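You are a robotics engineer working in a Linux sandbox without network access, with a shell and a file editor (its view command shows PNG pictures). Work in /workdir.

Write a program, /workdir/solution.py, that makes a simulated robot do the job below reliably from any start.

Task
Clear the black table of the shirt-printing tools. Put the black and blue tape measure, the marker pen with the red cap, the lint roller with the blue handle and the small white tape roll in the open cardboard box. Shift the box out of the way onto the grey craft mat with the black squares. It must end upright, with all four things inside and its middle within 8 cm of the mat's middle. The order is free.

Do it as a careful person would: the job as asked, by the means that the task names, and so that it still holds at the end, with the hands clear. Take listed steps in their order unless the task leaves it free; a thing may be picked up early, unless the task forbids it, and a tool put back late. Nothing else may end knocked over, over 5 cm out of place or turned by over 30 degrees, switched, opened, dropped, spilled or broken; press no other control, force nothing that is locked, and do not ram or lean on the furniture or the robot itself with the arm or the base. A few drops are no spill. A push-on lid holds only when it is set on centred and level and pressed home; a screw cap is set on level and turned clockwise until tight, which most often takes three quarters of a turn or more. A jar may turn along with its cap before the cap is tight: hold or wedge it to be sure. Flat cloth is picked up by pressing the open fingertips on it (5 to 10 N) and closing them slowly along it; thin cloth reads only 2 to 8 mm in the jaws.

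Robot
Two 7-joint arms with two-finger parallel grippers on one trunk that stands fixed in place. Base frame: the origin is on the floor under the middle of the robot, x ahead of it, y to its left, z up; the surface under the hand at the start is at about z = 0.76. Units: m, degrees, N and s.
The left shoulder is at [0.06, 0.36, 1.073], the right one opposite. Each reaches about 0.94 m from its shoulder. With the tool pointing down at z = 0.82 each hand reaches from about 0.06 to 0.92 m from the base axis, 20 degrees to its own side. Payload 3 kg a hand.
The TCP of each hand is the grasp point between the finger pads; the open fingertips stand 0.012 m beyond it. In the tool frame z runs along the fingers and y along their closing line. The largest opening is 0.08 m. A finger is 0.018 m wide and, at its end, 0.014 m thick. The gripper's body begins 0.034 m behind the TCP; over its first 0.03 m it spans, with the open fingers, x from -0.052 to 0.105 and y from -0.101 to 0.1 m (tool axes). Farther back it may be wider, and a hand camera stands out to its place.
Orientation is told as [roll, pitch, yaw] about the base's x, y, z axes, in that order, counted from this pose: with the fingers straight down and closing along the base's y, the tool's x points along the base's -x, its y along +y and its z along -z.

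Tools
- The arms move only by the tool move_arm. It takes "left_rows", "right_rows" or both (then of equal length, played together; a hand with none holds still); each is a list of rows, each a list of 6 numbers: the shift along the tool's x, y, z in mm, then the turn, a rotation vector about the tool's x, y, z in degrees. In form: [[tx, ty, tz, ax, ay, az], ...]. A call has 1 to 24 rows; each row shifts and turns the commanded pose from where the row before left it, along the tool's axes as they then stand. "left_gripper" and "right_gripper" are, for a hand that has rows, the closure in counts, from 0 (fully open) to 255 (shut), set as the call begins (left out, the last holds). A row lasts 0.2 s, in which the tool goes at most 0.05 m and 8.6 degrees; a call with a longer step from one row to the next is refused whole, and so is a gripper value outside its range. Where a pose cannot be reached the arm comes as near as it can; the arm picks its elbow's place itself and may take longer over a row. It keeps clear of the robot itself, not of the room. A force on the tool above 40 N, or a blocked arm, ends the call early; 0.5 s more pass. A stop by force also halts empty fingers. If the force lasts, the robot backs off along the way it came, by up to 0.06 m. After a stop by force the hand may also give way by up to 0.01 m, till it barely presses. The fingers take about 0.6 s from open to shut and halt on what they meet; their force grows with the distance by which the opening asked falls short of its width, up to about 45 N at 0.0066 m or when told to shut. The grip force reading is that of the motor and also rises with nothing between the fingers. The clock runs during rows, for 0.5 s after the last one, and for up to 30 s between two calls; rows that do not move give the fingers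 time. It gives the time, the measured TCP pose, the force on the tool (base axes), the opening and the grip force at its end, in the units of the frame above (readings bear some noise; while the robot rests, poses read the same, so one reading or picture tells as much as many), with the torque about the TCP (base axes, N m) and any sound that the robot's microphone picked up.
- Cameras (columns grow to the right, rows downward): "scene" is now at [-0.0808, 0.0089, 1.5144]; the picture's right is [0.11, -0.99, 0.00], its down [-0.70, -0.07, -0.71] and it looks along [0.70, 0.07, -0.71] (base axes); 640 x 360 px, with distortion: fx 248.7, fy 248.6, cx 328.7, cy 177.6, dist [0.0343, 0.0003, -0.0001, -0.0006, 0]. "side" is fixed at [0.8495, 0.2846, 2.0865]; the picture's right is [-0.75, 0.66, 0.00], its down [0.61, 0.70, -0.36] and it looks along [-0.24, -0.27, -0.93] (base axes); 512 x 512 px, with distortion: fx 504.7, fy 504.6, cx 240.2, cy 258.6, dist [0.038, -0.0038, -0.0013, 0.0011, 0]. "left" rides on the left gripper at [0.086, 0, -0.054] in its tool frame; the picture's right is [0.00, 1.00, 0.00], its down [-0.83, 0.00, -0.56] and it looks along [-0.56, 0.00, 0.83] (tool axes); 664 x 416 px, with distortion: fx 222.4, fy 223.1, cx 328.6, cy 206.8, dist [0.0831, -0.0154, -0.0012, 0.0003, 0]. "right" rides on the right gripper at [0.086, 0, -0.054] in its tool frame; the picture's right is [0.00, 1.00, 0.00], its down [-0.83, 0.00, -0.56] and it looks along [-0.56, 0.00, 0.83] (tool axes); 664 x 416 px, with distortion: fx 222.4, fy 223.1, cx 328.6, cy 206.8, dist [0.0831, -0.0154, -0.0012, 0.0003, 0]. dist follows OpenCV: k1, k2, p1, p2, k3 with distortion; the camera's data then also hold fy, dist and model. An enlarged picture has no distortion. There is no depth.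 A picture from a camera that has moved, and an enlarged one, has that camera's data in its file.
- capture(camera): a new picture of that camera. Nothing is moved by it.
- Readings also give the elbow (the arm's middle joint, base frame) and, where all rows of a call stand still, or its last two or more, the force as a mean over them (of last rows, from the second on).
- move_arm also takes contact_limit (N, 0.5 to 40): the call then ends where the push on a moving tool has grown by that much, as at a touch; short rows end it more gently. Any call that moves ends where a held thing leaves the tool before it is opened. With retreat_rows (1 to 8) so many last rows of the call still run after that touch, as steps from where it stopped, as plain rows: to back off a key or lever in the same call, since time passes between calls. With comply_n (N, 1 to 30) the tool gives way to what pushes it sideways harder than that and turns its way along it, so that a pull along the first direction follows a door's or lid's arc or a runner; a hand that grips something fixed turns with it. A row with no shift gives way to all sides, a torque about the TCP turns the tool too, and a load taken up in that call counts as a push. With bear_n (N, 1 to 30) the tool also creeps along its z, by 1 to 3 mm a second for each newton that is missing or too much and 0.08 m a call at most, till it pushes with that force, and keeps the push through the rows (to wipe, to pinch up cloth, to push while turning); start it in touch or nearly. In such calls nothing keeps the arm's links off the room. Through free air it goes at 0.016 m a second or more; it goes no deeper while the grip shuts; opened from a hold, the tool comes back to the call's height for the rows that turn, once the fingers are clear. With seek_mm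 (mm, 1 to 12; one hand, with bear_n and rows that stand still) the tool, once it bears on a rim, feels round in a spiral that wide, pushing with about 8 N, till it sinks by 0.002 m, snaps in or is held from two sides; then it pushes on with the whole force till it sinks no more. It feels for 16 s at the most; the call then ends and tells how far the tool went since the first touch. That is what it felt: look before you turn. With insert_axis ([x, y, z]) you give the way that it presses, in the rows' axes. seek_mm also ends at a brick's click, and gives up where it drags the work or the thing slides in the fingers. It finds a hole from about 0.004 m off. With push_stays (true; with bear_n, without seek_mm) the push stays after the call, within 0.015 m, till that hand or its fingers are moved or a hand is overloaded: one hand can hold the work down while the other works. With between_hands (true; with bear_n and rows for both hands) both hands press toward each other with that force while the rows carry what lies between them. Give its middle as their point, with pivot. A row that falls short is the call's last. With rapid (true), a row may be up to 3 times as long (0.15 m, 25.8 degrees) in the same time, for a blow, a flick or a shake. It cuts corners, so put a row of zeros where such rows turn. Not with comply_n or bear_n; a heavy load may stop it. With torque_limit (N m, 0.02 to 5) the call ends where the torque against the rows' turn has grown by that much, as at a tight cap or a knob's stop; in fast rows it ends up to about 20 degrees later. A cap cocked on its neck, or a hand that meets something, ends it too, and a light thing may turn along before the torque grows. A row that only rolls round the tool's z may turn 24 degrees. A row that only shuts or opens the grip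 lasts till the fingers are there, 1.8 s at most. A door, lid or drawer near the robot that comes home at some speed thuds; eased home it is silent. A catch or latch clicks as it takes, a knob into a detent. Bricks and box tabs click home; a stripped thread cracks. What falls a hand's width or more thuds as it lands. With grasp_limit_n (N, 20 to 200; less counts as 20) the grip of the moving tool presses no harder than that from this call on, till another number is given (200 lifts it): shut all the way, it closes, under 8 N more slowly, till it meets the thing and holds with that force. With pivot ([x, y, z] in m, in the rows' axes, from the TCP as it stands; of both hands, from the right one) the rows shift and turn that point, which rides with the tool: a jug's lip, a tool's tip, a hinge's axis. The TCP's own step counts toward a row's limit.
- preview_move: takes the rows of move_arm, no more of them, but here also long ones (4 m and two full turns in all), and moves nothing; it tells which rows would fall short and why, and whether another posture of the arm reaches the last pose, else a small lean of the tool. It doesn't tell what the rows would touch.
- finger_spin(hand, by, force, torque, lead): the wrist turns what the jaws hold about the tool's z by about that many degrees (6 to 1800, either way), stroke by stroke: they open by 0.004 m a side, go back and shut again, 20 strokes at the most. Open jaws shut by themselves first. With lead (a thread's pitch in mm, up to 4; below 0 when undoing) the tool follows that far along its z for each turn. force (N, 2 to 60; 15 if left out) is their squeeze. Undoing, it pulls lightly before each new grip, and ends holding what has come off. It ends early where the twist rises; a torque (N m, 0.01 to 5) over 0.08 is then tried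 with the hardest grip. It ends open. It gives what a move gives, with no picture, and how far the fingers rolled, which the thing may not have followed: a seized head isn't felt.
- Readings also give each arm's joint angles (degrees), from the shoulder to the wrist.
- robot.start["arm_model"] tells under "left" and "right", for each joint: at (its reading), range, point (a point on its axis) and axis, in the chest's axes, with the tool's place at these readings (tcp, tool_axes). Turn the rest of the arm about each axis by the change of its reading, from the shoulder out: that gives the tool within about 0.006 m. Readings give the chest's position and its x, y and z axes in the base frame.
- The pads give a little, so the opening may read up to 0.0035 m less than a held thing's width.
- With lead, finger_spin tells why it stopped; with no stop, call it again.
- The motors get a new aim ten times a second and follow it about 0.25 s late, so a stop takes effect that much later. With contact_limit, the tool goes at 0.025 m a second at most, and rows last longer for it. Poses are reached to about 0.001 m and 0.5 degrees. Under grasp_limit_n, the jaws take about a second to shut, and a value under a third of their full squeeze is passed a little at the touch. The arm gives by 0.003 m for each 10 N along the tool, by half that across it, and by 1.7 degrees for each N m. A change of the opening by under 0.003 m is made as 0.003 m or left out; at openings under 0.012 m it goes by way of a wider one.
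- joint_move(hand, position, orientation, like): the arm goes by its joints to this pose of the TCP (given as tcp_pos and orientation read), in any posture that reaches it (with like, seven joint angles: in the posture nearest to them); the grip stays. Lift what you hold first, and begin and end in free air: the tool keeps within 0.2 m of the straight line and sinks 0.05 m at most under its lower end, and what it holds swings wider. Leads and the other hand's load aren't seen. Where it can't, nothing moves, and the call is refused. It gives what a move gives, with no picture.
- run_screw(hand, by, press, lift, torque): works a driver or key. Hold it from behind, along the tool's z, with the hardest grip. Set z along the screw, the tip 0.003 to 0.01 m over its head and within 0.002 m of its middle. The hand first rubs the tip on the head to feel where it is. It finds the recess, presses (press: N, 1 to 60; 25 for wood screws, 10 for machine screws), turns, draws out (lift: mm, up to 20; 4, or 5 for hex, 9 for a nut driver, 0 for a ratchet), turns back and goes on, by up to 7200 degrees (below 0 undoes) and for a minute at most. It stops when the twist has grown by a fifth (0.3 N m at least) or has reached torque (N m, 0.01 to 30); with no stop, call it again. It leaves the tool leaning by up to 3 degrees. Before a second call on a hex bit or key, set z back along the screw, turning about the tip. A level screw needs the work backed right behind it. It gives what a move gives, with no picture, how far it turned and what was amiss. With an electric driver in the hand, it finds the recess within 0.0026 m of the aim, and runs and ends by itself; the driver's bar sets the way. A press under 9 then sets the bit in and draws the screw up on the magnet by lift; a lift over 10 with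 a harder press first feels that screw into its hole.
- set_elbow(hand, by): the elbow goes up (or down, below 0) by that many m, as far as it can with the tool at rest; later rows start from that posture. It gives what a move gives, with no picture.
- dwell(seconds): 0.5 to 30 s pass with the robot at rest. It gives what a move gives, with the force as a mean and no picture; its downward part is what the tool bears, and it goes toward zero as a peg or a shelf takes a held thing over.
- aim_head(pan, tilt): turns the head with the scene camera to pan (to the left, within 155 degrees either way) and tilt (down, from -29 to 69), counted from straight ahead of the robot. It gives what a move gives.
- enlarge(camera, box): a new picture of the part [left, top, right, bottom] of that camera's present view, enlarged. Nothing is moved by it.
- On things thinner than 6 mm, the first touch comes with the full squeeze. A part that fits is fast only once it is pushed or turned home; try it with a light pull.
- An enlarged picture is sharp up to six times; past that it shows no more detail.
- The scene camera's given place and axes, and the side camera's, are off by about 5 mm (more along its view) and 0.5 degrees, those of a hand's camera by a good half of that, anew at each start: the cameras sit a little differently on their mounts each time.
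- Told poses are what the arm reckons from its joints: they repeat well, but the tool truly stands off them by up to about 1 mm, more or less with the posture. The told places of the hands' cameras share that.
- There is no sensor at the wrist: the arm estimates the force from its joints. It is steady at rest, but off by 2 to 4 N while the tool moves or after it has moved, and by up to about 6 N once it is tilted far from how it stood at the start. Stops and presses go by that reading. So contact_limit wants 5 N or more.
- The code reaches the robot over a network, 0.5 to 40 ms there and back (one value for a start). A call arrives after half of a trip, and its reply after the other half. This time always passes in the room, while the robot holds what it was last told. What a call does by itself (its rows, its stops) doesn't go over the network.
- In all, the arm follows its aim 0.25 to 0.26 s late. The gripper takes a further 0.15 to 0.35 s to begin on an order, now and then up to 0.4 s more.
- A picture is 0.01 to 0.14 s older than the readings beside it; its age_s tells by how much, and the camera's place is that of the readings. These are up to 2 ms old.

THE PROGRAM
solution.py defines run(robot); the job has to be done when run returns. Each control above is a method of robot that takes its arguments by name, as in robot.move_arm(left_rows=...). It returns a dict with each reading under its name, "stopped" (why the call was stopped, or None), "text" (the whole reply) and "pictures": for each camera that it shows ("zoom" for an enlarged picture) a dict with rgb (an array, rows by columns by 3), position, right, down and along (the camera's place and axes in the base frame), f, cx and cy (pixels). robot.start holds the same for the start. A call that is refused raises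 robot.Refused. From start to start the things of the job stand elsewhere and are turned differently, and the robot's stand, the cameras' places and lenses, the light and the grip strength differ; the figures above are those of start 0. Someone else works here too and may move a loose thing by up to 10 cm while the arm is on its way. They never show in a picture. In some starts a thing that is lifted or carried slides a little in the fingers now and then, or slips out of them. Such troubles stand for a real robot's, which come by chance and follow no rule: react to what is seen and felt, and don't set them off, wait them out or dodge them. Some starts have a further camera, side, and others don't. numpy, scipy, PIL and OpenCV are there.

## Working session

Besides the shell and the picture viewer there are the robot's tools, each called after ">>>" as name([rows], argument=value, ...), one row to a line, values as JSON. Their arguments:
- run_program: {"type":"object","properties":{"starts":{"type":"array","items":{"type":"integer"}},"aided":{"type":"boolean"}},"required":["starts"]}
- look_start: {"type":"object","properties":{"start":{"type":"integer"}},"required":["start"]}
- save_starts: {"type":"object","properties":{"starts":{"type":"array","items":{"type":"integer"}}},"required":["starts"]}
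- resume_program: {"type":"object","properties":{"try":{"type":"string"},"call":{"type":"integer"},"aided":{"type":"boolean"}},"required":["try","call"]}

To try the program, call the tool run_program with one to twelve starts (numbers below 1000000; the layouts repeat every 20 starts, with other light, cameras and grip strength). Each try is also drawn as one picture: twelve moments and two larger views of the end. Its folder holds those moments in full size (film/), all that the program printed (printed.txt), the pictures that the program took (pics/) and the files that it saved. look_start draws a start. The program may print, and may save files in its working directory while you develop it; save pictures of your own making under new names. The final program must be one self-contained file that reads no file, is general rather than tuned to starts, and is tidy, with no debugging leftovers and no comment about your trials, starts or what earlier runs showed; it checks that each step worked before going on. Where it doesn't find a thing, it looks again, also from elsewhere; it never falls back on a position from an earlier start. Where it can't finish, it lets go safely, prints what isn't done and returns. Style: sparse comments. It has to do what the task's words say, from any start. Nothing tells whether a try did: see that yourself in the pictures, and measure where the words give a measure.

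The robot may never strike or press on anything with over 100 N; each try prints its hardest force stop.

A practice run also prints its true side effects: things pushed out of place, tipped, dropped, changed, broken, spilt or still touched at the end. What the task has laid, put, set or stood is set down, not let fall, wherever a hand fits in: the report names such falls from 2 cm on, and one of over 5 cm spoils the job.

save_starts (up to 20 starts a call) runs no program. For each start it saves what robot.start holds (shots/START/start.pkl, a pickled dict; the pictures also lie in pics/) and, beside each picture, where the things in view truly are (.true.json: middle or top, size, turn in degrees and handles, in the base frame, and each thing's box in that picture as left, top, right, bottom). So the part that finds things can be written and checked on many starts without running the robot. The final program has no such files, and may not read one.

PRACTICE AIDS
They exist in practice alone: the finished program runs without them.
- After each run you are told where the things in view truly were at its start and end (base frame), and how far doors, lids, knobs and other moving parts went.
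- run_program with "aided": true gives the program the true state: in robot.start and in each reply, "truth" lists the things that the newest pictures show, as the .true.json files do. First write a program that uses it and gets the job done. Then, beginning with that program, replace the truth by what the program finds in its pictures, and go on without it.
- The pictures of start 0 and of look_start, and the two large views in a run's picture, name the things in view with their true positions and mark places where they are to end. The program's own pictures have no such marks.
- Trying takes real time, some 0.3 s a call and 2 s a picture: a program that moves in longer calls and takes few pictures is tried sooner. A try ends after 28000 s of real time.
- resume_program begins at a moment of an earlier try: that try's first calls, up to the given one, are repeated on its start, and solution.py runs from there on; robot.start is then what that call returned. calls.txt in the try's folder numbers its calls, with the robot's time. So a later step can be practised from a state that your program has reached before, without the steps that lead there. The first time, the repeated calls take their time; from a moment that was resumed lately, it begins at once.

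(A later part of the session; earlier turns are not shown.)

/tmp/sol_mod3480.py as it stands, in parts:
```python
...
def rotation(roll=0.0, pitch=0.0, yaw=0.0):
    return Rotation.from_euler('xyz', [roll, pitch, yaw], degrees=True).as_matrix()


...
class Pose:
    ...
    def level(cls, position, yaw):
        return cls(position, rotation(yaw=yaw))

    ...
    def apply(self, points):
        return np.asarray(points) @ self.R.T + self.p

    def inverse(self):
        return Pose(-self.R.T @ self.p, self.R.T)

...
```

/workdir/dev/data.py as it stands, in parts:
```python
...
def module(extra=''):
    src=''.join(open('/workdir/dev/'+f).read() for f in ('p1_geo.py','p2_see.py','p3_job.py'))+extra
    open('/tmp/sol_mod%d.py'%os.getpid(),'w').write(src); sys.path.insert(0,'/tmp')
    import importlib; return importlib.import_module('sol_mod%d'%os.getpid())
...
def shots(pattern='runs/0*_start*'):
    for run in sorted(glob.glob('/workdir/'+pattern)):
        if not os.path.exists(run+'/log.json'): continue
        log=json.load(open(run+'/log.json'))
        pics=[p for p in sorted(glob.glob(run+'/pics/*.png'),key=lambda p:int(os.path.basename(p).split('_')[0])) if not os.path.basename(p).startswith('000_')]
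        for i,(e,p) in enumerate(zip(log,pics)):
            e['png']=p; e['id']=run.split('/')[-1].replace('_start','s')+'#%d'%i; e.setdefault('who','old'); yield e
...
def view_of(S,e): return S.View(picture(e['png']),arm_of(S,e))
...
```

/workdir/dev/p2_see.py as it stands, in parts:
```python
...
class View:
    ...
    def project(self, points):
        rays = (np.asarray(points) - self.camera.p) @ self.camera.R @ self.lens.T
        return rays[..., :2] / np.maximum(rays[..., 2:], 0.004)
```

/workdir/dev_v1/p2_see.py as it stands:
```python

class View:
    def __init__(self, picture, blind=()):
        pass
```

```bash
cd /workdir && cat dev/p2_see.py && cat dev/p3_job.py
```

```text
# ---------------------------------------------------------------- seeing

CAMERA_IN_HAND = np.array([-0.086, 0, 0.054])


class View:
    """A hand camera's picture, without distortion."""

    def __init__(self, picture, arm):
        self.camera = Pose(picture['position'], np.column_stack([picture[key] for key in ('right', 'down', 'along')]))
        self.lens = np.array([[picture['f'], 0, picture['cx']], [0, picture['fy'], picture['cy']], [0, 0, 1]])
        distortion = np.array(picture['dist'], float)
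        self.rgb = cv2.undistort(picture['rgb'].astype(np.float32), self.lens, distortion)
        self.clear = cv2.undistort(np.ones(self.rgb.shape[:2], np.float32), self.lens, distortion) > 0.99

    def project(self, points):
        rays = (np.asarray(points) - self.camera.p) @ self.camera.R @ self.lens.T
        return rays[..., :2] / np.maximum(rays[..., 2:], 0.004)


# ---------------------------------------------------------------- arms

# The wrist may be this near to the shoulder and this far from it; beyond, the hand has to lean.
WRIST_SPAN = (0.235, 0.7)
LEANS = sorted((0.004 * abs(roll) + 0.0015 * abs(pitch), roll, pitch)
               for roll in range(-14, 15, 7) for pitch in range(-24, 37, 6))
USUAL_POSTURE = [0, -48, 0, 149, 0, 78, 0]
Load = collections.namedtuple('Load', 'name pose width grasp')


class Arm:
    def __init__(self, robot, name, side):
        self.robot, self.name, self.side = robot, name, side
        self.shoulder = np.add(robot.start['arm_model'][name]['point'][0], robot.start['chest position'])
        self.home = np.array([0.36, 0.42 * side, 1.14])
        self.load = None
        self.read(robot.start)
        self.pos, self.angles = self.read_pos, self.read_angles

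    def read(self, reply):
        self.read_pos = np.array(reply[self.name + '_tcp_pos'])
        self.read_angles = np.array(reply[self.name + '_orientation'])
        self.width = reply[self.name + '_grip_width']

    @property
    def frame(self):
        return Pose(self.read_pos, rotation(*self.read_angles))

    def wrist_span(self, frame):
        x, y, z = frame.inverse().apply(self.shoulder)
        return np.hypot(np.hypot(x, y) - 0.088, z - 0.207)

    def reaches(self, frame, heights):
        clear_of_other_arm = self.side * frame.p[1] > -0.15 or frame.p[0] > 0.55
        return clear_of_other_arm and all(
            WRIST_SPAN[0] <= self.wrist_span(frame.backed_to(z)) <= WRIST_SPAN[1] for z in heights)

    def within_reach(self, point, angles=(0, 0, 0)):
        frame = Pose(point, rotation(*angles))
        outward = at_height(frame.p - self.shoulder, 0) / flat_distance(frame.p, self.shoulder)
        for _ in range(8):
            span = self.wrist_span(frame)
            frame.p += outward * (np.clip(span, *WRIST_SPAN) - span)
        return frame.p

    def wrist_yaw(self, point, yaw):
        """The same yaw, counted as the wrist's range allows it at that point, or None."""
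        middle = heading(point - self.shoulder) - 45 * self.side
        turn = wrap(yaw - middle)
        return middle + turn if abs(turn) < 145 else None

    def send(self, rows, **options):
        reply = self.robot.move_arm(**{self.name + '_rows': rows}, **options)
        self.read(reply)
        return not reply['stopped']

    def follow(self, path, length, angles, step, touch, opening):
        """Moves along path(0..1) and turns on the way; False if it was stopped or fell short."""
        angles = self.angles if angles is None else np.array(angles, float)
        count = int(np.ceil(max(length / step, np.linalg.norm(angles - self.angles) / 7.5, 1)))
        points, turns = [path(k / count) for k in range(count + 1)], np.linspace(self.angles, angles, count + 1)
        axes = [rotation(*turn) @ TOOL_DOWN for turn in turns]
        rows = [np.r_[1000 * axes[k].T @ (points[k + 1] - points[k]),
                      Rotation.from_matrix(axes[k].T @ axes[k + 1]).as_rotvec(degrees=True)].tolist()
                for k in range(count)]
        options = {} if touch is None else {'contact_limit': touch}
        if opening is not None:
            options[self.name + '_gripper'] = self.counts(opening)
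        for first in range(0, count, 24):
            last = min(first + 24, count)
            free = self.send(rows[first:last], **options)
            self.pos, self.angles = points[last], turns[last]
            lag = wrap(self.read_angles - self.angles)
            if not free or np.linalg.norm(self.read_pos - self.pos) > 0.005 or np.abs(lag).max() > 2.5:
                self.pos, self.angles = self.read_pos, self.angles + lag
                return False
        return True

    def move(self, goal, angles=None, step=0.04, touch=None, opening=None):
        start, shift = self.pos, goal - self.pos
        return self.follow(lambda share: start + share * shift, np.linalg.norm(shift), angles, step, touch, opening)

    def to_height(self, z, **options):
        """Moves along the fingers to that height."""
        return self.move(Pose(self.pos, rotation(*self.angles)).backed_to(z).p, **options)

    def swing(self, goal, angles, opening):
        """Rises above the box and swings round the shoulder to the goal, or as near as the arm reaches."""
        if self.pos[2] < TRAVEL_Z - 0.02 and not self.to_height(TRAVEL_Z, step=0.03):
            return False
        start, end = [np.array([np.hypot(x, y), np.arctan2(y, x), z])
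                      for x, y, z in (self.pos - self.shoulder, self.within_reach(goal, angles) - self.shoulder)]

        def arc(share):
            radius, bearing, z = start + share * (end - start)
            return self.shoulder + [radius * np.cos(bearing), radius * np.sin(bearing), z]

        length = np.linalg.norm((end - start) * [1, max(start[0], end[0]), 1])
        return self.follow(arc, length, angles, 0.04, None, opening)

    def travel(self, goal, angles, opening=None):
        """As swing; an arm that falls short is brought into its usual posture and tries once more."""
        if self.swing(goal, angles, opening):
            return True
        if (self.load and not self.still_holds()) or self.pos[2] < TRAVEL_Z - 0.02:
            return False
        try:
            self.read(self.robot.joint_move(hand=self.name, position=self.home.tolist(), orientation=[0, 0, 0],
                                            like=USUAL_POSTURE))
        except self.robot.Refused:
            return False
        self.pos, self.angles = self.read_pos, self.read_angles
        return self.swing(goal, angles, opening)

    @staticmethod
    def counts(opening):
        return int(round(255 * np.clip(1 - opening / FULL_OPENING, 0, 1)))

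    def grip(self, opening):
        self.send([[0.0] * 6], **{self.name + '_gripper': self.counts(opening)})
        if self.width < min(opening, FULL_OPENING) - 0.004:
            self.send([[0.0] * 6] * 3)

    def still_holds(self):
        if self.load and self.width < self.load.width / 2:
            self.load = None
        return self.load is not None

    def park(self):
        if np.linalg.norm(self.pos - self.home) > 0.02:
            self.travel(self.home, (0, 0, 0))

    def put_back(self):
        """Sets the load down where it was taken from; it is held on to if it does not get down there."""
        grasp = self.load.grasp
        if self.travel(grasp.frame.backed_to(TRAVEL_Z).p, grasp.angles):
            self.move(grasp.frame.p, step=0.005, touch=8)
            if self.pos[2] < grasp.frame.p[2] + 0.02:
                self.grip(grasp.opening)
                self.load = None


# ---------------------------------------------------------------- the job

ROLLER_ANGLE = 46.5
# The hand's angle to the box and its share of the play, across and along, at each thing's usual place.
USUAL_PLACE = {RING: (-30, (1, 1)), MARKER: (0, (1, -1)), ROLLER: (-ROLLER_ANGLE, (0, 1)), MEASURE: (180, (-1, -1))}
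# The flat things are then pushed to the box's ends, from the first share to the second.
SWEEP = {RING: ((-1, -1), (1, 1)), MARKER: ((-1, 1), (-1, -1))}
# Points that the camera is brought over to see the table.
NEAR_TABLE = [(0.365, 0.26), (0.365, -0.24)]
WHOLE_TABLE = [(0.33, 0.0), (0.6, 0.45), (0.33, 0.5), (0.33, -0.48), (0.8, 0.3), (0.6, -0.3)]
BOX_GRIP_DEPTH = 0.027
BOX_LIFT = 0.035


class Job:
    def __init__(self, robot):
        self.robot = robot
        self.left, self.right = self.arms = Arm(robot, 'left', 1), Arm(robot, 'right', -1)
        self.mat = self.box = None
        self.loose = {}
        self.packed = {}
        self.failed = collections.defaultdict(list)

    def use(self, arm):
        for other in self.arms:
            if other is not arm:
                other.park()
        return arm

    def free_arm_for(self, point):
        free = [arm for arm in self.arms if not arm.still_holds()]
        return self.use(min(free, key=lambda arm: flat_distance(point, arm.shoulder) - 0.06 * arm.side))

    # ---- looking

    def look(self, arm):
        return View(self.robot.capture(camera=arm.name)['pictures'][arm.name], arm)

    def look_over(self, point, facing_robot=False):
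        """A view from straight above the point, or from as near as the arm gets."""
        arm = self.free_arm_for(point)
        angles = (0, 25, 0)
        if facing_robot or point[0] > 0.55:
            angles = (0, 14, arm.side * max(-180, arm.side * heading(point - arm.shoulder[:2]) - 185))
        arm.travel(at_height(point, 1.17) - rotation(*angles) @ CAMERA_IN_HAND, angles, opening=FULL_OPENING)
        return self.look(arm)

    def note_things(self, view, names):
        """Takes in where this view shows the named things; gives the names of those that it shows."""
        seen = see_things(view, names, self.box)
        for name, pose in seen.items():
            local = self.box.inverse() @ pose
            if np.all(np.abs(local.p[:2]) < BOX_INNER) and pose.p[2] < RIM:
                self.packed[name] = local
                self.loose.pop(name, None)
            else:
                self.loose[name] = pose
                self.packed.pop(name, None)
        return set(seen)

    def missing(self):
        return [name for name in ORDER if name not in self.loose and name not in self.packed]

    def unpacked(self):
        return [name for name in ORDER if name not in self.packed]

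    def survey(self):
        for point in NEAR_TABLE:
            self.note_things(self.look_over(point), self.unpacked())

    def search(self):
        """Looks in and round the box and all over the table until nothing is missing."""
        beside = [(-0.2, 0), (0, 0), (0, 0.22), (0, -0.22), (0.15, 0), (0.05, 0.08), (-0.05, -0.08)]
        for point in [self.box.p[:2] + offset for offset in beside] + NEAR_TABLE + WHOLE_TABLE:
            if self.missing():
                self.note_things(self.look_over(point), self.unpacked())

    def find_mat(self):
        for arm, position, yaw in ((self.left, (0.62, 0.14, 1.15), 0), (self.right, (0.6, -0.1, 1.2), 20),
                                   (self.left, (0.55, 0.35, 1.25), -20)):
            self.use(arm).travel(position, (0, 0, yaw), opening=FULL_OPENING)
            view = self.look(arm)
            self.box = self.box or see_box(view)
            mat = see_mat(view, self.box)
            if mat is not None:
                self.mat = mat
                return
        raise GiveUp('the mat was not found')

    def find_box(self):
        """Measures the box from above, after a search if it is not where it was."""
        for point in ([self.box.p[:2]] if self.box else []) + [(0.5, 0.1), (0.7, 0.1)] + NEAR_TABLE + WHOLE_TABLE:
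            for _ in range(3):
                view = self.look_over(point, facing_robot=True)
                box = see_box(view)
                if box is None:
                    break
                self.box = box
                if flat_distance(box.p, point) < 0.04:
                    return view
                point = box.p[:2]
        raise GiveUp('the box was not found')

    # ---- shifting the box

    def obstacles(self, but=None):
        return [columns(name, pose) for name, pose in self.loose.items() if name != but]

    def box_route(self, start, end):
        """The way points of the box's middle, and how high it has to be carried."""
        tall = [thing for thing in self.obstacles() if thing[:, 2].max() > TABLE + BOX_LIFT - 0.01]
        least = min(gap_beside_box(start, tall) - 0.002, 0.015)
        for corner in ((start + end) / 2, np.array([end[0], start[1]]), np.array([start[0], end[1]])):
            way = np.vstack([np.linspace(start, corner, 10), np.linspace(corner, end, 10)])
            if min(gap_beside_box(point, tall) for point in way) >= least:
                return [corner, end], BOX_LIFT
        return [(start + end) / 2, end], np.vstack(tall)[:, 2].max() - TABLE + 0.02

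    def take_box(self, arm):
        """Grips the box by the middle of its near wall."""
        for z in (TRAVEL_Z, RIM + 0.03):
            tcp = self.box.apply([-BOX_WALL[0] - 0.001, 0, BOX_HEIGHT - BOX_GRIP_DEPTH])
            angles = (0, 0, self.box.yaw - 90 * arm.side)
            above = arm.within_reach(at_height(tcp, z + tcp[2] + BOX_GRIP_DEPTH - RIM))
            if not (arm.travel if z == TRAVEL_Z else arm.move)(above, angles, opening=0.07):
                return False
        box = see_box(self.look(arm), self.box)
        if box is None or flat_distance(box.p, self.box.p) > 0.02:
            return False
        if not arm.move(tcp, step=0.004, touch=8):
            if arm.pos[2] > tcp[2] + 0.015:
                return False
            arm.to_height(arm.pos[2] + 0.004)
        arm.grip(0)
        return 0.006 < arm.width < 0.022

    def carry_box(self, arm, goal):
        """Lifts the gripped box and sets it down square at the goal, or sooner if it slides in the fingers."""
        firm, to_wall = arm.width - 0.004, np.array([-BOX_WALL[0] - 0.004, 0])
        way, lift = self.box_route(self.box.p[:2], goal)
        rest = RIM - BOX_GRIP_DEPTH + 0.001
        going = arm.to_height(rest + lift, step=0.01)
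        for point in way:
            going = going and arm.move(arm.within_reach(at_height(point + to_wall, rest + lift)),
                                       (0, 0, -90 * arm.side), step=0.02) and arm.width > firm
        if arm.width > 0.003:
            arm.to_height(rest, step=0.003, touch=8)
        self.box = Pose.level(at_height(arm.pos[:2] - to_wall, TABLE), 0)

    def bring_box(self, goal, tolerance):
        for _ in range(10):
            arm = self.free_arm_for(self.box.p)
            if self.take_box(arm):
                self.carry_box(arm, goal)
            arm.grip(0.07)
            view = self.find_box()
            if flat_distance(self.box.p, goal) < tolerance:
                self.note_things(view, list(self.packed))
                return
        raise GiveUp('the box could not be shifted')

    def loading_spot(self, names, away_from=None):
        """The clear place for the box, near the mat's edge, at which most of these things can be loaded."""
        usual = np.array([self.mat[0] - MAT_HALF[0] - 0.04, np.clip(self.mat[1], -0.04, 0.04)])
        offsets = sorted(itertools.product(np.arange(-2, 5) * 0.04, np.arange(-4, 7) * 0.04), key=np.linalg.norm)
        best = (), None
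        for spot in usual + np.array(offsets):
            box = Pose.level(at_height(spot, TABLE), 0)
            if (spot[1] < self.mat[1] - 0.27 or gap_beside_box(spot, self.obstacles()) < 0.025
                    or not any(self.can_load(arm, box) for arm in self.arms)
                    or (away_from is not None and flat_distance(spot, away_from) < 0.15)):
                continue
            loadable = tuple(any(grasp.gap > 0.008 for grasp in self.grasps(name, box, [])) for name in names)
            if best[1] is None or loadable > best[0]:
                best = loadable, spot
            if all(loadable):
                break
        if best[1] is None:
            raise GiveUp('there is no room for the box')
        return best[1]

    # ---- picking up

    @staticmethod
    def can_load(arm, box):
        return flat_distance(box.p, arm.shoulder) < 0.745

    def grasps(self, name, box, others, arms=None):
        """Every grasp that an arm can make and then bring into this box, with the least lean."""
        pose, obstacles = self.loose[name], [box_columns(box)]
        for arm in [arm for arm in arms or self.arms if self.can_load(arm, box)]:
            for hold, (spare, dearer) in itertools.product(holds(name, pose), ((0.03, 0), (0.014, 0.02))):
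                yaw = arm.wrist_yaw(pose.p, hold.yaw)
                if yaw is None:
                    continue
                opening = min(hold.width + spare, FULL_OPENING)
                hand, point = hand_columns(opening), Pose.level(pose.p, yaw).apply([hold.ahead, 0, 0])
                for lean_cost, roll, pitch in LEANS:
                    frame = Pose(point, rotation(roll, pitch, yaw))
                    lowest = (frame.apply(hand[:, :3])[:, 2] - hand[:, 3] * np.sin(np.radians(frame.tilt))).min()
                    up = max(hold.up, TABLE + 0.002 - lowest)
                    frame = frame.backed_to(point[2] + up)
                    if up < hold.up + 0.006 and arm.reaches(frame, np.linspace(frame.p[2], TRAVEL_Z, 7)):
                        gap = min(clearance(hand, frame.backed_to(z), obstacles) for z in (frame.p[2], RIM - 0.05))
                        if gap > 0.002:
                            gap = min(gap, clearance(hand, frame, others), 0.012)
                            cost = hold.cost + dearer + lean_cost + 5 * (up - hold.up) - 8 * gap
                            yield Grasp(arm, frame, (roll, pitch, yaw), hold.width, opening, gap, cost)
                        break

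    def plan_grasp(self, name, ready_arm=None):
        """The best grasp, or None; an arm that is ready over the thing turns as little as it can."""
        def cost(grasp):
            arm, yaw = grasp.arm, grasp.angles[2]
            turn = abs(yaw - arm.angles[2]) / 2e3 if ready_arm else abs(yaw + 30 * arm.side) / 2e4
            across = max(0, 0.1 - arm.side * grasp.frame.p[1]) - 0.08 * arm.side
            repeats = sum(old.arm is arm and flat_distance(old.frame.p, grasp.frame.p) < 0.01
                          and abs(old.angles[2] - yaw) < 20 for old in self.failed[name])
            return grasp.cost + turn + 0.5 * across + 0.04 * repeats

        grasps = self.grasps(name, self.box, self.obstacles(but=name), ready_arm and [ready_arm])
        return min(grasps, key=cost, default=None)

    def sight_grasp(self, arm, name):
        """Looks afresh at the thing under the hand and plans anew; None if it is gone or hemmed in."""
        if name not in self.note_things(self.look(arm), list(self.loose)):
            del self.loose[name]
        return self.plan_grasp(name, arm) if name in self.loose else None

    def pick(self, name, grasp):
        arm = self.use(grasp.arm)
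        # Seen from the side, a thing shows more of itself than from straight above.
        sides = grasp.frame.backed_to(TRAVEL_Z).apply([[0, -0.08, 0], [0, 0.08, 0]])
        aside = min(sides, key=lambda point: abs(flat_distance(point, arm.shoulder) - 0.5))
        arm.travel(at_height(aside, TRAVEL_Z), grasp.angles, opening=FULL_OPENING)
        grasp = self.sight_grasp(arm, name)
        if grasp is None:
            return False
        hover = grasp.frame.p[2] + 0.07
        if not (arm.travel(grasp.frame.backed_to(TRAVEL_Z).p, grasp.angles, opening=grasp.opening)
                and arm.to_height(hover, step=0.03)):
            return False
        grasp = self.sight_grasp(arm, name)
        if grasp is None:
            return False
        above = grasp.frame.backed_to(hover).p
        if flat_distance(above, arm.pos) > 0.025 or np.abs(grasp.angles - arm.angles).max() > 20:
            return False
        if not arm.move(above, grasp.angles, opening=grasp.opening):
            return False
        if not arm.move(grasp.frame.p, step=0.005, touch=10):
            if arm.pos[2] > grasp.frame.p[2] + 0.004:
                return False
            arm.to_height(arm.pos[2] + 0.003)
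        in_hand = Pose(arm.read_pos, rotation(0, *arm.read_angles[1:])).inverse() @ self.loose[name]
        in_hand.p[1] = 0
        arm.grip(0)
        if abs(arm.width - grasp.width) > 0.007:
            arm.grip(grasp.opening)
            return False
        del self.loose[name]
        arm.load = Load(name, in_hand, arm.width, grasp)
        arm.to_height(TRAVEL_Z, step=0.025)
        return True

    # ---- packing

    def in_box(self, xy, z):
        return at_height(self.box.apply(at_height(xy, 0)), z)

    def plan_place(self, arm, blocked):
        """The hand's angle to the box and the TCP's spot in it that leave the load most room, or None."""
        name = arm.load.name
        load = columns(name, arm.load.pose, -1)
        moving = np.vstack([hand_columns(arm.load.width + 0.008), load])
        z = FLOOR - TABLE - min(load[:, 2].min(), -0.012)
        obstacles = [columns(other, pose) for other, pose in self.packed.items()]
        angles = (-ROLLER_ANGLE, ROLLER_ANGLE) if name == ROLLER else (-30, -15, 0, 15, 30)
        best = -np.inf, None
        for angle in (angle + flip for angle in angles for flip in (0, 180)):
            room, yaw = Room(moving, angle), arm.wrist_yaw(self.box.p, self.box.yaw + angle)
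            if yaw is None or room.play.min() < -0.002:
                continue
            for share in itertools.product((-1, 0, 1), repeat=2):
                spot = at_height(room.spot(share), z)
                if not (arm.reaches(Pose.level(self.in_box(spot, 0), 0), [FLOOR, RIM - 0.05])
                        and arm.reaches(Pose.level(self.in_box(room.middle, 0), 0), [RIM + 0.06])):
                    continue
                usual = (angle, share) == USUAL_PLACE[name]
                frame = Pose.level(spot, angle)
                worth = min(clearance(moving, frame, obstacles), 0.008) - propped_height(moving, frame, obstacles)
                worth += 0.008 * usual + 0.1 * min(room.play.min(), 0.008) - 0.01 * blocked.count(angle)
                if worth > best[0]:
                    best = worth, Place(angle, yaw, room, spot, usual)
        return best[1]

    def lower_into_box(self, arm, place):
        middle, angles = place.room.middle, (0, 0, place.yaw)
        if arm.load.name == ROLLER:
            # The roller passes the rim more lengthwise than the hand behind it can.
            entry = (0, 0, place.yaw + np.sign(wrap(place.angle, 180)) * 12)
            if not (arm.move(self.in_box(middle, RIM + 0.06), entry) and arm.to_height(RIM - 0.022, step=0.005, touch=8)):
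                return False
        inside = (arm.move(self.in_box(middle, min(arm.pos[2], RIM + 0.07)), angles)
                  and arm.to_height(RIM - 0.05, step=0.005, touch=8)
                  and arm.move(self.in_box(place.spot, RIM - 0.05), step=0.01))
        if not inside:
            return False
        # A load that was taken aslant meets the floor early and is then pressed level.
        rest = FLOOR + arm.load.grasp.frame.p[2] - TABLE
        if not arm.to_height(rest, step=0.004, touch=8) and arm.pos[2] > rest + 0.008 and arm.still_holds():
            arm.to_height(rest, step=0.002, touch=8)
        return arm.pos[2] < rest + 0.03

    def sweep(self, arm, angle, start, end):
        """Pushes a flat thing to the box's end with the back of a finger, to leave the middle free."""
        room = Room(hand_columns(0), angle)
        over, low = FLOOR + 0.04, FLOOR + 0.0165
        if arm.to_height(over) and arm.move(self.in_box(room.spot(start), over), step=0.01, opening=0):
            arm.grip(0)
            if arm.to_height(low, step=0.004, touch=8) and arm.move(self.in_box(room.spot(end), low), step=0.005, touch=12):
                arm.grip(0.07)

    def set_down(self, arm, place):
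        name = arm.load.name
        if self.lower_into_box(arm, place) and arm.still_holds():
            self.packed[name] = self.box.inverse() @ arm.frame @ arm.load.pose
            arm.grip(arm.load.width + 0.012)
            arm.load = None
            if place.usual and name in SWEEP:
                self.sweep(arm, place.angle, *SWEEP[name])
        if arm.pos[2] < RIM - 0.045:
            arm.to_height(RIM - 0.05, step=0.015)
            arm.move(self.in_box(place.room.middle, RIM - 0.05), step=0.01)
        arm.to_height(TRAVEL_Z, step=0.025)

    def stow(self, arm):
        blocked = []
        for _ in range(7):
            if not arm.still_holds():
                break
            place = self.plan_place(arm, blocked)
            if place is None:
                self.bring_box(self.loading_spot([]), 0.03)
                continue
            if not self.use(arm).travel(self.in_box(place.room.middle, BOX_VIEW_Z), (0, 0, place.yaw)):
                continue
            box = see_box(self.look(arm), self.box)
            if box is None or flat_distance(box.p, self.box.p) > 0.02:
                self.find_box()
                continue
            self.box = box
            place = self.plan_place(arm, blocked) or place
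            self.set_down(arm, place)
            blocked.append(place.angle)
        if arm.still_holds():
            self.use(arm).put_back()
        if arm.still_holds():
            raise GiveUp('a thing could not be set down')
        arm.travel(at_height(arm.pos, BOX_VIEW_Z), (0, 0, arm.angles[2]), opening=FULL_OPENING)
        view = self.look(arm)
        self.box = see_box(view, self.box) or self.box
        self.note_things(view, ORDER)

    def load_next(self):
        """One step towards an empty table; False if none is left to take."""
        names = sorted(self.loose, key=lambda name: (len(self.failed[name]) // 3, ORDER.index(name)))
        for least_gap in (-0.001, -np.inf):
            for name in names:
                grasp = self.plan_grasp(name)
                if grasp is None:
                    spot = self.loading_spot([name] + [other for other in names if other != name])
                    if flat_distance(spot, self.box.p) > 0.03:
                        self.bring_box(spot, 0.03)
                        return True
                elif grasp.gap > least_gap:
                    if self.pick(name, grasp):
                        self.stow(grasp.arm)
                    else:
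                        self.failed[name].append(grasp)
                    return True
        return False

    def pack(self):
        for _ in range(2):
            for _ in range(30):
                self.search()
                if not self.load_next():
                    break
            if not self.missing():
                return
            # What is still missing may be hidden by the box.
            self.bring_box(self.loading_spot([], away_from=self.box.p), 0.05)

    def do(self):
        self.find_mat()
        self.find_box()
        self.survey()
        self.bring_box(self.loading_spot([name for name in ORDER if name in self.loose]), 0.03)
        if self.missing():
            self.survey()
        self.pack()
        self.find_mat()
        self.find_box()
        self.bring_box(self.mat, 0.05)

    def let_go(self):
        for arm in self.arms:
            if arm.still_holds():
                self.use(arm).put_back()
            arm.park()


def run(robot):
    job = Job(robot)
    try:
        job.do()
    except (GiveUp, robot.Refused) as reason:
        print('Not done: the box is not on the mat;', reason)
    for name in job.unpacked():
        print('Not done: the', name, 'is not in the box')
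    job.let_go()
```

```bash
cd /workdir && cat dev/hook_log.py dev/hook_truth.py dev/build.sh dev/data.py dev/t_overlay.py dev/mont.py; ls runs shots
```

```text
# ======== dev hooks: logging
import json, inspect
LOG=[]
def _who():
    return '<'.join([f.function for f in inspect.stack()[2:8] if f.function not in('move','to_height','travel','follow','look','_look','run','do')][:2])
def _pose(p): return None if p is None else [p.p.tolist(),p.R.tolist()]
def _look(self, arm):
    r=self.robot.capture(camera=arm.name)
    T={t['name']:t for t in r.get('truth',[]) if 'yaw' in t or t['name']=='sticky roll'}
    LOG.append(dict(who=_who(),hand=arm.name,tcp=arm.read_pos.tolist(),rpy=arm.read_angles.tolist(),width=arm.width,box=_pose(self.box),
        loose={k:_pose(v) for k,v in self.loose.items()},packed={k:_pose(v) for k,v in self.packed.items()},
        load=arm.load and [arm.load.name,arm.load.pose.p.tolist(),arm.load.pose.R.tolist()],truth=T))
    json.dump(LOG,open('log.json','w'))
    LOGF.write(f"   look #{len(LOG)-1} {_who()}\n")
    v=View(r['pictures'][arm.name],arm); v.truth=T
    return v
Job.look=_look
def send(self,rows,**o):
    reply=self.robot.move_arm(**{self.name+'_rows':rows},**o); self.read(reply)
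    who=_who(); short=[l[:150] for l in reply['text'].split('\n') if 'out of reach' in l or 'sound' in l]
    LOGF.write(f"{reply['clock']} {who} {self.name} {len(rows)} {o} {self.read_pos} {self.read_angles.tolist()} w={self.width} F={reply[self.name+'_wrist_force']} q={[round(x) for x in reply[self.name+'_joint angles']]} {(reply['stopped'] or '')[:90]} {short or ''}\n"); LOGF.flush()
    if reply['stopped'] or short: print(reply['clock'],who,self.load and self.load.name,self.read_pos,self.width,(reply['stopped'] or '').split(': ',1)[-1][:28],short or '')
    return not reply['stopped']
Arm.send=send
LOGF=open('moves.txt','w')


# ======== dev hooks: truth instead of vision
def see_things(view,names,box):
    out={}; T=view.truth
    for n in names:
        if n in T:
            t=T[n]; R=rotation(yaw=t['yaw']); h=t['foot_top_z'][1]-t['foot_top_z'][0]
            if n==MEASURE and h<0.05: R=R@rotation(roll=90)
            if n==RING and h>0.04: R=R@rotation(roll=90)
            out[n]=Pose(t['centre'],R)
    return out
def see_box(view,prior=None):
    t=view.truth.get('open cardboard box')
    if not t: return None
    yaw=wrap(t['yaw']+90,180)
    R=rotation(pitch=t['tilt'] if t['tilt']>1 else 0,yaw=yaw)
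    return Pose(np.array(t['centre'])+R@[0.003,0.002,-0.08],R)
def see_mat(view,box): return np.array(view.truth['craft mat']['centre'][:2])
#!/bin/bash
cd /workdir; cat dev/p1_geo.py dev/p2_see.py dev/p3_job.py "$@" > solution.py; python3 -m py_compile solution.py && wc -l solution.py
import json,glob,os,cv2,numpy as np,types,sys
def module(extra=''):
    src=''.join(open('/workdir/dev/'+f).read() for f in ('p1_geo.py','p2_see.py','p3_job.py'))+extra
    open('/tmp/sol_mod%d.py'%os.getpid(),'w').write(src); sys.path.insert(0,'/tmp')
    import importlib; return importlib.import_module('sol_mod%d'%os.getpid())
def picture(png):
    d=json.load(open(png[:-4]+'.json')); d['rgb']=cv2.imread(png)[:,:,::-1].copy(); return d
def shots(pattern='runs/0*_start*'):
    for run in sorted(glob.glob('/workdir/'+pattern)):
        if not os.path.exists(run+'/log.json'): continue
        log=json.load(open(run+'/log.json'))
        pics=[p for p in sorted(glob.glob(run+'/pics/*.png'),key=lambda p:int(os.path.basename(p).split('_')[0])) if not os.path.basename(p).startswith('000_')]
        for i,(e,p) in enumerate(zip(log,pics)):
            e['png']=p; e['id']=run.split('/')[-1].replace('_start','s')+'#%d'%i; e.setdefault('who','old'); yield e
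def arm_of(S,e):
    a=types.SimpleNamespace(width=e['width'],frame=S.Pose(e['tcp'],S.rotation(*e['rpy'])),load=None,name=e['hand'])
    if e['load'] and e['width']>0.008: a.load=types.SimpleNamespace(name=e['load'][0],pose=S.Pose(e['load'][1],np.array(e['load'][2])))
    return a
def view_of(S,e): return S.View(picture(e['png']),arm_of(S,e))
def true_box(S,e):
    t=e['truth'].get('open cardboard box')
    if not t: return None
    R=S.rotation(pitch=t['tilt'] if t['tilt']>1 else 0,yaw=S.wrap(t['yaw']+90,180))
    return S.Pose(np.array(t['centre'])+R@[0.003,0.002,-0.08],R)
import sys; sys.path.insert(0,'/workdir/dev')
from data import *
S=module()
L=[e for e in shots('runs/011_start8')]
out=[]
for e in L:
    if len(out)<4 and not any(abs(e['width']-o[0])<0.008 for o in out):
        v=view_of(S,e); a=arm_of(S,e); w=e['width']
        im=cv2.resize(np.clip(v.rgb*1.3,0,255).astype(np.uint8)[200:,:,::-1],None,fx=2.4,fy=2.4,interpolation=cv2.INTER_CUBIC)
        for s in (-1,1):
          for part in ([(0,-0.012),(0.014,-0.012),(0,0.008),(0.027,0.008)],[(0.004,0.008),(0.027,0.008),(0.004,0.036),(0.045,0.036)]):
            P=[[x*(0.009 if z<0.02 else 0.012),s*(w/2+o),z] for o,z in part for x in (-1,1)]
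            q=(v.project(a.frame.apply(P))+0.5-[0,200])*2.4
            cv2.polylines(im,[cv2.convexHull(np.int32(q))],True,(0,0,255),1)
        out.append((w,im))
print([o[0] for o in out])
cv2.imwrite('/workdir/pics/m.png',np.vstack([o[1] for o in out]))
import sys,cv2,numpy as np
out=sys.argv[1]; cols=int(sys.argv[2]); fs=sys.argv[3:]
import os
W=int(os.environ.get('W',664));H=int(W*416/664)
ims=[]
for f in fs:
    im=cv2.imread(f); k=min(W/im.shape[1],H/im.shape[0]); im=cv2.resize(im,None,fx=k,fy=k,interpolation=cv2.INTER_AREA if k<1 else cv2.INTER_CUBIC)
    c=np.zeros((H,W,3),np.uint8); c[:im.shape[0],:im.shape[1]]=im[:H,:W]
    cv2.putText(c,'/'.join(f.split('/')[-3:]).replace('pics/','').replace('.png',''),(3,14),0,0.45,(0,255,0),1); ims.append(c)
while len(ims)%cols: ims.append(np.zeros((H,W,3),np.uint8))
cv2.imwrite(out,np.vstack([np.hstack(ims[i:i+cols]) for i in range(0,len(ims),cols)]))
runs:
002_start2
003_start2
004_start1
005_start13
006_start0
007_start1
007_start2
007_start3
007_start4
007_start5
007_start6
008_start2
009_start3
010_start10
010_start16
010_start2
010_start5
011_start1
011_start11
011_start22
011_start6
011_start8
011_start9

shots:
0
1
10
11
12
13
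14
15
16
17
18
19
2
3
4
5
6
7
8
9
```

```bash
cd /workdir && cat > dev/t_list.py <<'E'
import sys; sys.path.insert(0,'/workdir/dev')
from data import *
for e in shots(sys.argv[1]):
    print(e['id'],e['who'],e['hand'],np.round(e['tcp'],2),np.round(e['rpy']),round(e['width'],3),e['load'] and e['load'][0],os.path.basename(e['png']),[k[:6] for k in e['truth']])
E
python3 dev/t_list.py runs/011_start8; W=500 python3 dev/mont.py pics/m.png 4 $(ls runs/011_start8/pics/*.png | grep -v 000_ | head -24)
```

```text
011s8#0 find_mat<<module> left [0.62 0.14 1.15] [0. 0. 0.] 0.08 None 004_left.png ['tape m', 'open c', 'marker', 'lint r', 'white ', 'craft ']
011s8#1 look_over<find_box left [0.47 0.16 1.1 ] [ -0.  14. 180.] 0.08 None 008_left.png ['tape m', 'open c', 'marker', 'lint r', 'white ', 'craft ', 'sticky']
011s8#2 look_over<survey left [0.42 0.26 1.08] [ 0. 25.  0.] 0.08 None 012_left.png ['tape m', 'open c', 'marker', 'lint r', 'white ', 'craft ', 'sticky']
011s8#3 look_over<survey right [ 0.42 -0.24  1.08] [-0. 25.  0.] 0.08 None 015_right.png ['tape m', 'open c', 'marker', 'lint r', 'white ', 'craft ', 'sticky']
011s8#4 take_box<bring_box left [0.44 0.16 0.95] [  0.   0. -90.] 0.07 None 020_left.png ['tape m', 'open c', 'marker', 'lint r', 'white ', 'craft ', 'sticky']
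011s8#5 look_over<find_box left [0.6  0.04 1.1 ] [  0.  14. 180.] 0.08 None 033_left.png ['tape m', 'open c', 'marker', 'lint r', 'white ', 'craft ', 'sticky']
011s8#6 sight_grasp<pick left [0.4  0.47 1.01] [  0.   6. -15.] 0.08 None 036_left.png ['tape m', 'open c', 'marker', 'lint r', 'white ', 'craft ', 'blank ']
011s8#7 sight_grasp<pick left [0.36 0.4  0.85] [  0.   6. -15.] 0.08 None 039_left.png ['tape m', 'open c', 'marker', 'lint r', 'white ', 'craft ', 'sticky', 'blank ']
011s8#8 stow<load_next left [0.68 0.04 1.07] [  0.   0. -30.] 0.049 white tape roll 047_left.png ['tape m', 'open c', 'marker', 'lint r', 'white ', 'craft ']
011s8#9 stow<load_next left [0.68 0.04 1.07] [ -0.  -0. -30.] 0.08 None 067_left.png ['tape m', 'open c', 'marker', 'lint r', 'white ', 'craft ']
011s8#10 sight_grasp<pick left [0.46 0.28 1.01] [ -0.   0. -80.] 0.08 None 070_left.png ['tape m', 'open c', 'marker', 'lint r', 'white ', 'craft ', 'sticky']
011s8#11 sight_grasp<pick left [0.38 0.27 0.84] [  0.   0. -80.] 0.047 None 073_left.png ['tape m', 'open c', 'marker', 'lint r', 'white ', 'craft ', 'sticky']
011s8#12 stow<load_next left [0.7  0.04 1.07] [ 0. -0. -1.] 0.016 marker pen 081_left.png ['tape m', 'open c', 'marker', 'lint r', 'white ', 'craft ']
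011s8#13 stow<load_next left [0.7  0.04 1.07] [ 0.  0. -1.] 0.08 None 100_left.png ['tape m', 'open c', 'marker', 'lint r', 'white ', 'craft ']
011s8#14 sight_grasp<pick left [0.4  0.09 1.01] [  0.   0. -90.] 0.08 None 103_left.png ['tape m', 'open c', 'marker', 'lint r', 'white ', 'craft ', 'sticky']
011s8#15 sight_grasp<pick left [0.32 0.09 0.85] [  0.   0. -90.] 0.08 None 106_left.png ['tape m', 'open c', 'marker', 'lint r', 'white ', 'craft ', 'sticky']
011s8#16 stow<load_next left [0.67 0.04 1.07] [  0.   0. -48.] 0.051 lint roller 113_left.png ['tape m', 'open c', 'marker', 'lint r', 'white ', 'craft ', 'sticky']
011s8#17 stow<load_next left [0.67 0.04 1.07] [  0.  -0. -48.] 0.08 None 127_left.png ['tape m', 'open c', 'marker', 'lint r', 'white ', 'craft ', 'sticky']
011s8#18 sight_grasp<pick right [ 0.38 -0.08  1.01] [ -0.   0. -53.] 0.08 None 131_right.png ['tape m', 'open c', 'marker', 'lint r', 'white ', 'craft ', 'sticky']
011s8#19 sight_grasp<pick right [ 0.31 -0.13  0.88] [ -0.   0. -53.] 0.062 None 134_right.png ['tape m', 'open c', 'marker', 'lint r', 'white ', 'craft ', 'sticky']
011s8#20 stow<load_next right [0.64 0.04 1.07] [  0.  -0. 178.] 0.032 tape measure 143_right.png ['tape m', 'open c', 'marker', 'lint r', 'white ', 'craft ', 'sticky']
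011s8#21 stow<load_next right [0.64 0.04 1.07] [  0.   0. 179.] 0.08 None 154_right.png ['tape m', 'open c', 'marker', 'lint r', 'white ', 'craft ', 'sticky']
011s8#22 find_mat<<module> left [0.62 0.14 1.15] [0. 0. 0.] 0.08 None 158_left.png ['tape m', 'open c', 'marker', 'lint r', 'white ', 'craft ', 'sticky']
011s8#23 look_over<find_box left [0.6  0.04 1.09] [ -0.  14. 180.] 0.08 None 161_left.png ['tape m', 'open c', 'marker', 'lint r', 'white ', 'craft ', 'sticky']
011s8#24 take_box<bring_box left [0.57 0.04 0.95] [  0.   0. -91.] 0.07 None 164_left.png ['tape m', 'open c', 'marker', 'lint r', 'white ', 'craft ', 'sticky']
011s8#25 look_over<find_box left [0.85 0.19 1.1 ] [ -0.  14. 180.] 0.08 None 176_left.png ['tape m', 'open c', 'marker', 'lint r', 'white ', 'craft ', 'sticky']
```

View /workdir/pics/m.png

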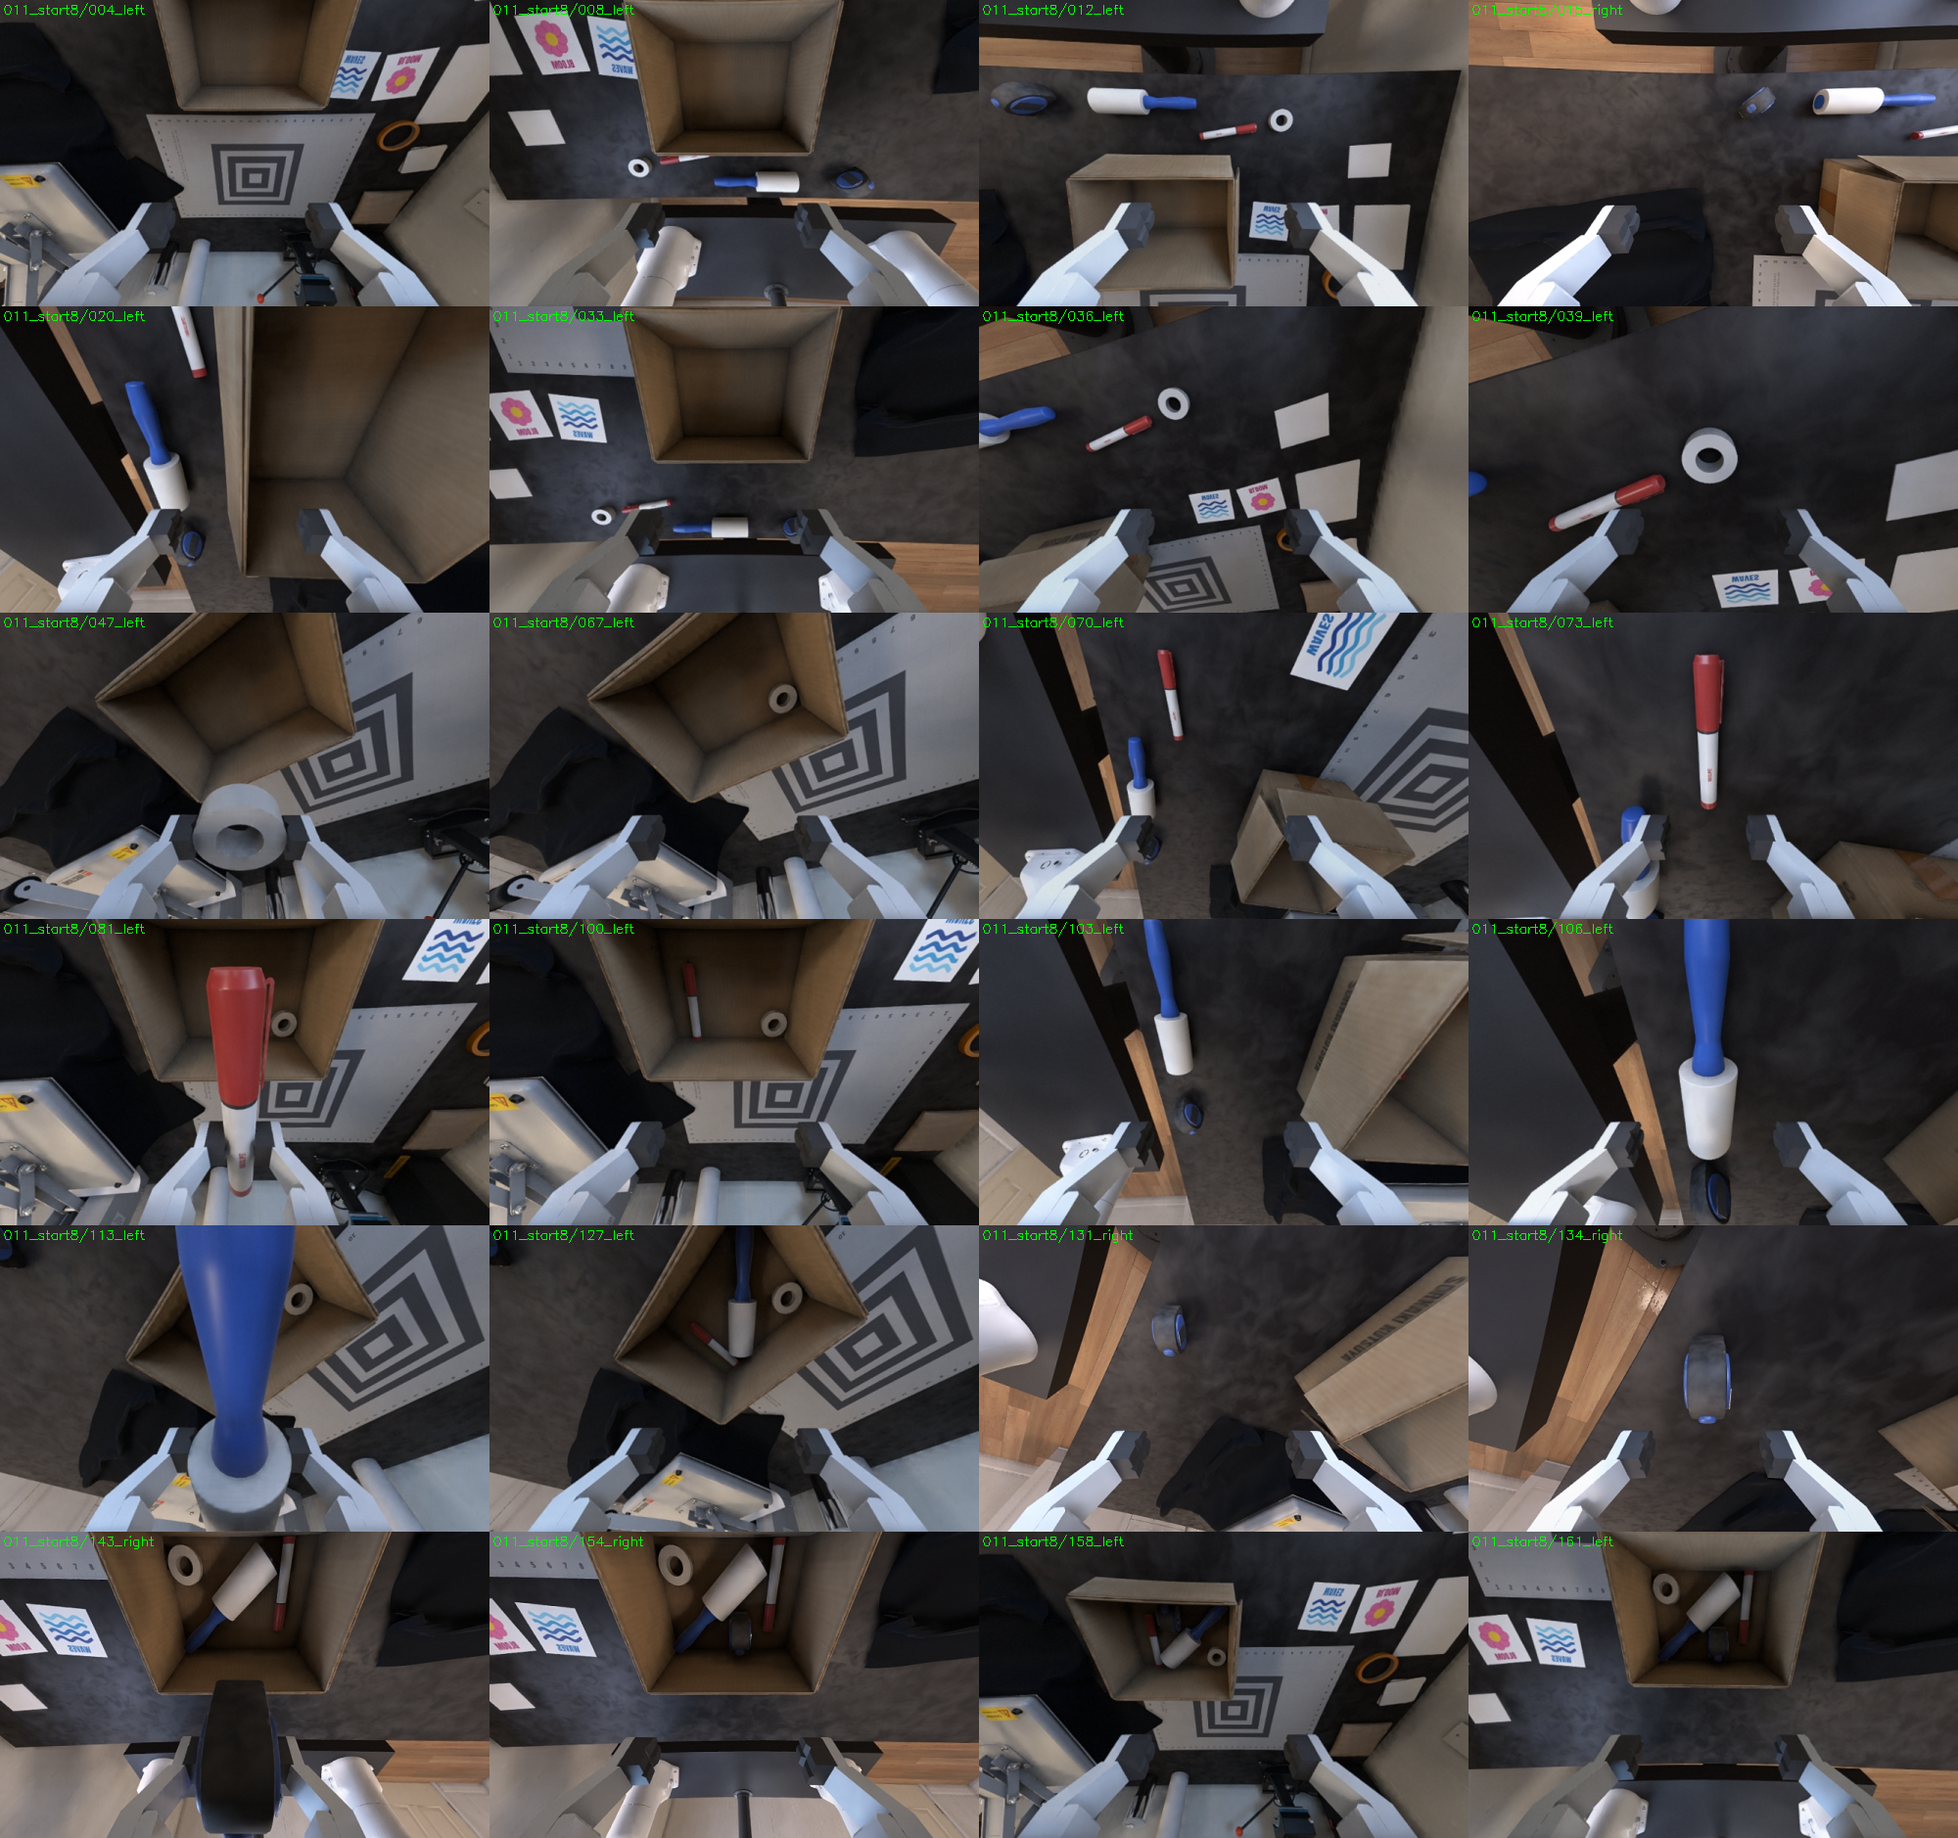

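```bash
cd /workdir && cat > dev/t_faces.py <<'E'
import sys; sys.path.insert(0,'/workdir/dev')
from data import *
S=module()
rows={1:[],-1:[],0:[]}
g=np.stack(np.meshgrid(np.linspace(-.05,.05,250),np.linspace(.05,-.05,250)),-1)
for e in shots():
    t=e['truth'].get('tape measure')
    if not t or abs(t['centre'][2]-0.793)>0.002 or (e['load'] and e['load'][0]=='tape measure'): continue
    P=S.Pose.level(t['centre'],t['yaw'])
    cam=np.array(e['tcp'])+S.rotation(*e['rpy'])@[-0.086,0,0.054]
    l=P.inverse().apply(cam); d=np.linalg.norm(l)
    if abs(l[1])/d>0.45 and d<0.5: rows[int(np.sign(l[1]))].append((d/ (abs(l[1])/d),e,P))
    if abs(l[1])/d<0.2 and d<0.25: rows[0].append((d,e,P))
out=[]
for s in (1,-1,0):
    r=[]
    for d,e,P in sorted(rows[s],key=lambda x:x[0])[:8]:
        v=view_of(S,e)
        pts=np.stack([g[...,0],np.full(g.shape[:2],s*0.016),g[...,1]],-1) if s else np.stack([g[...,0],g[...,1],np.full(g.shape[:2],0.02)],-1)
        q=v.project(P.apply(pts.reshape(-1,3))).reshape(250,250,2).astype(np.float32)
        im=np.clip(cv2.remap(v.rgb,q,None,cv2.INTER_CUBIC)*2,0,255).astype(np.uint8)[:,:,::-1].copy()
        for k in range(0,250,25): im[k,::5]=(0,255,0); im[::5,k]=(0,255,0)
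        cv2.putText(im,e['id'],(2,12),0,0.4,(0,255,255)); r.append(im)
    while len(r)<8: r.append(r[0]*0)
    out.append(np.hstack(r))
cv2.imwrite('/workdir/pics/m.png',np.vstack(out))
E
python3 dev/t_faces.py
```

```text
(no output)
```

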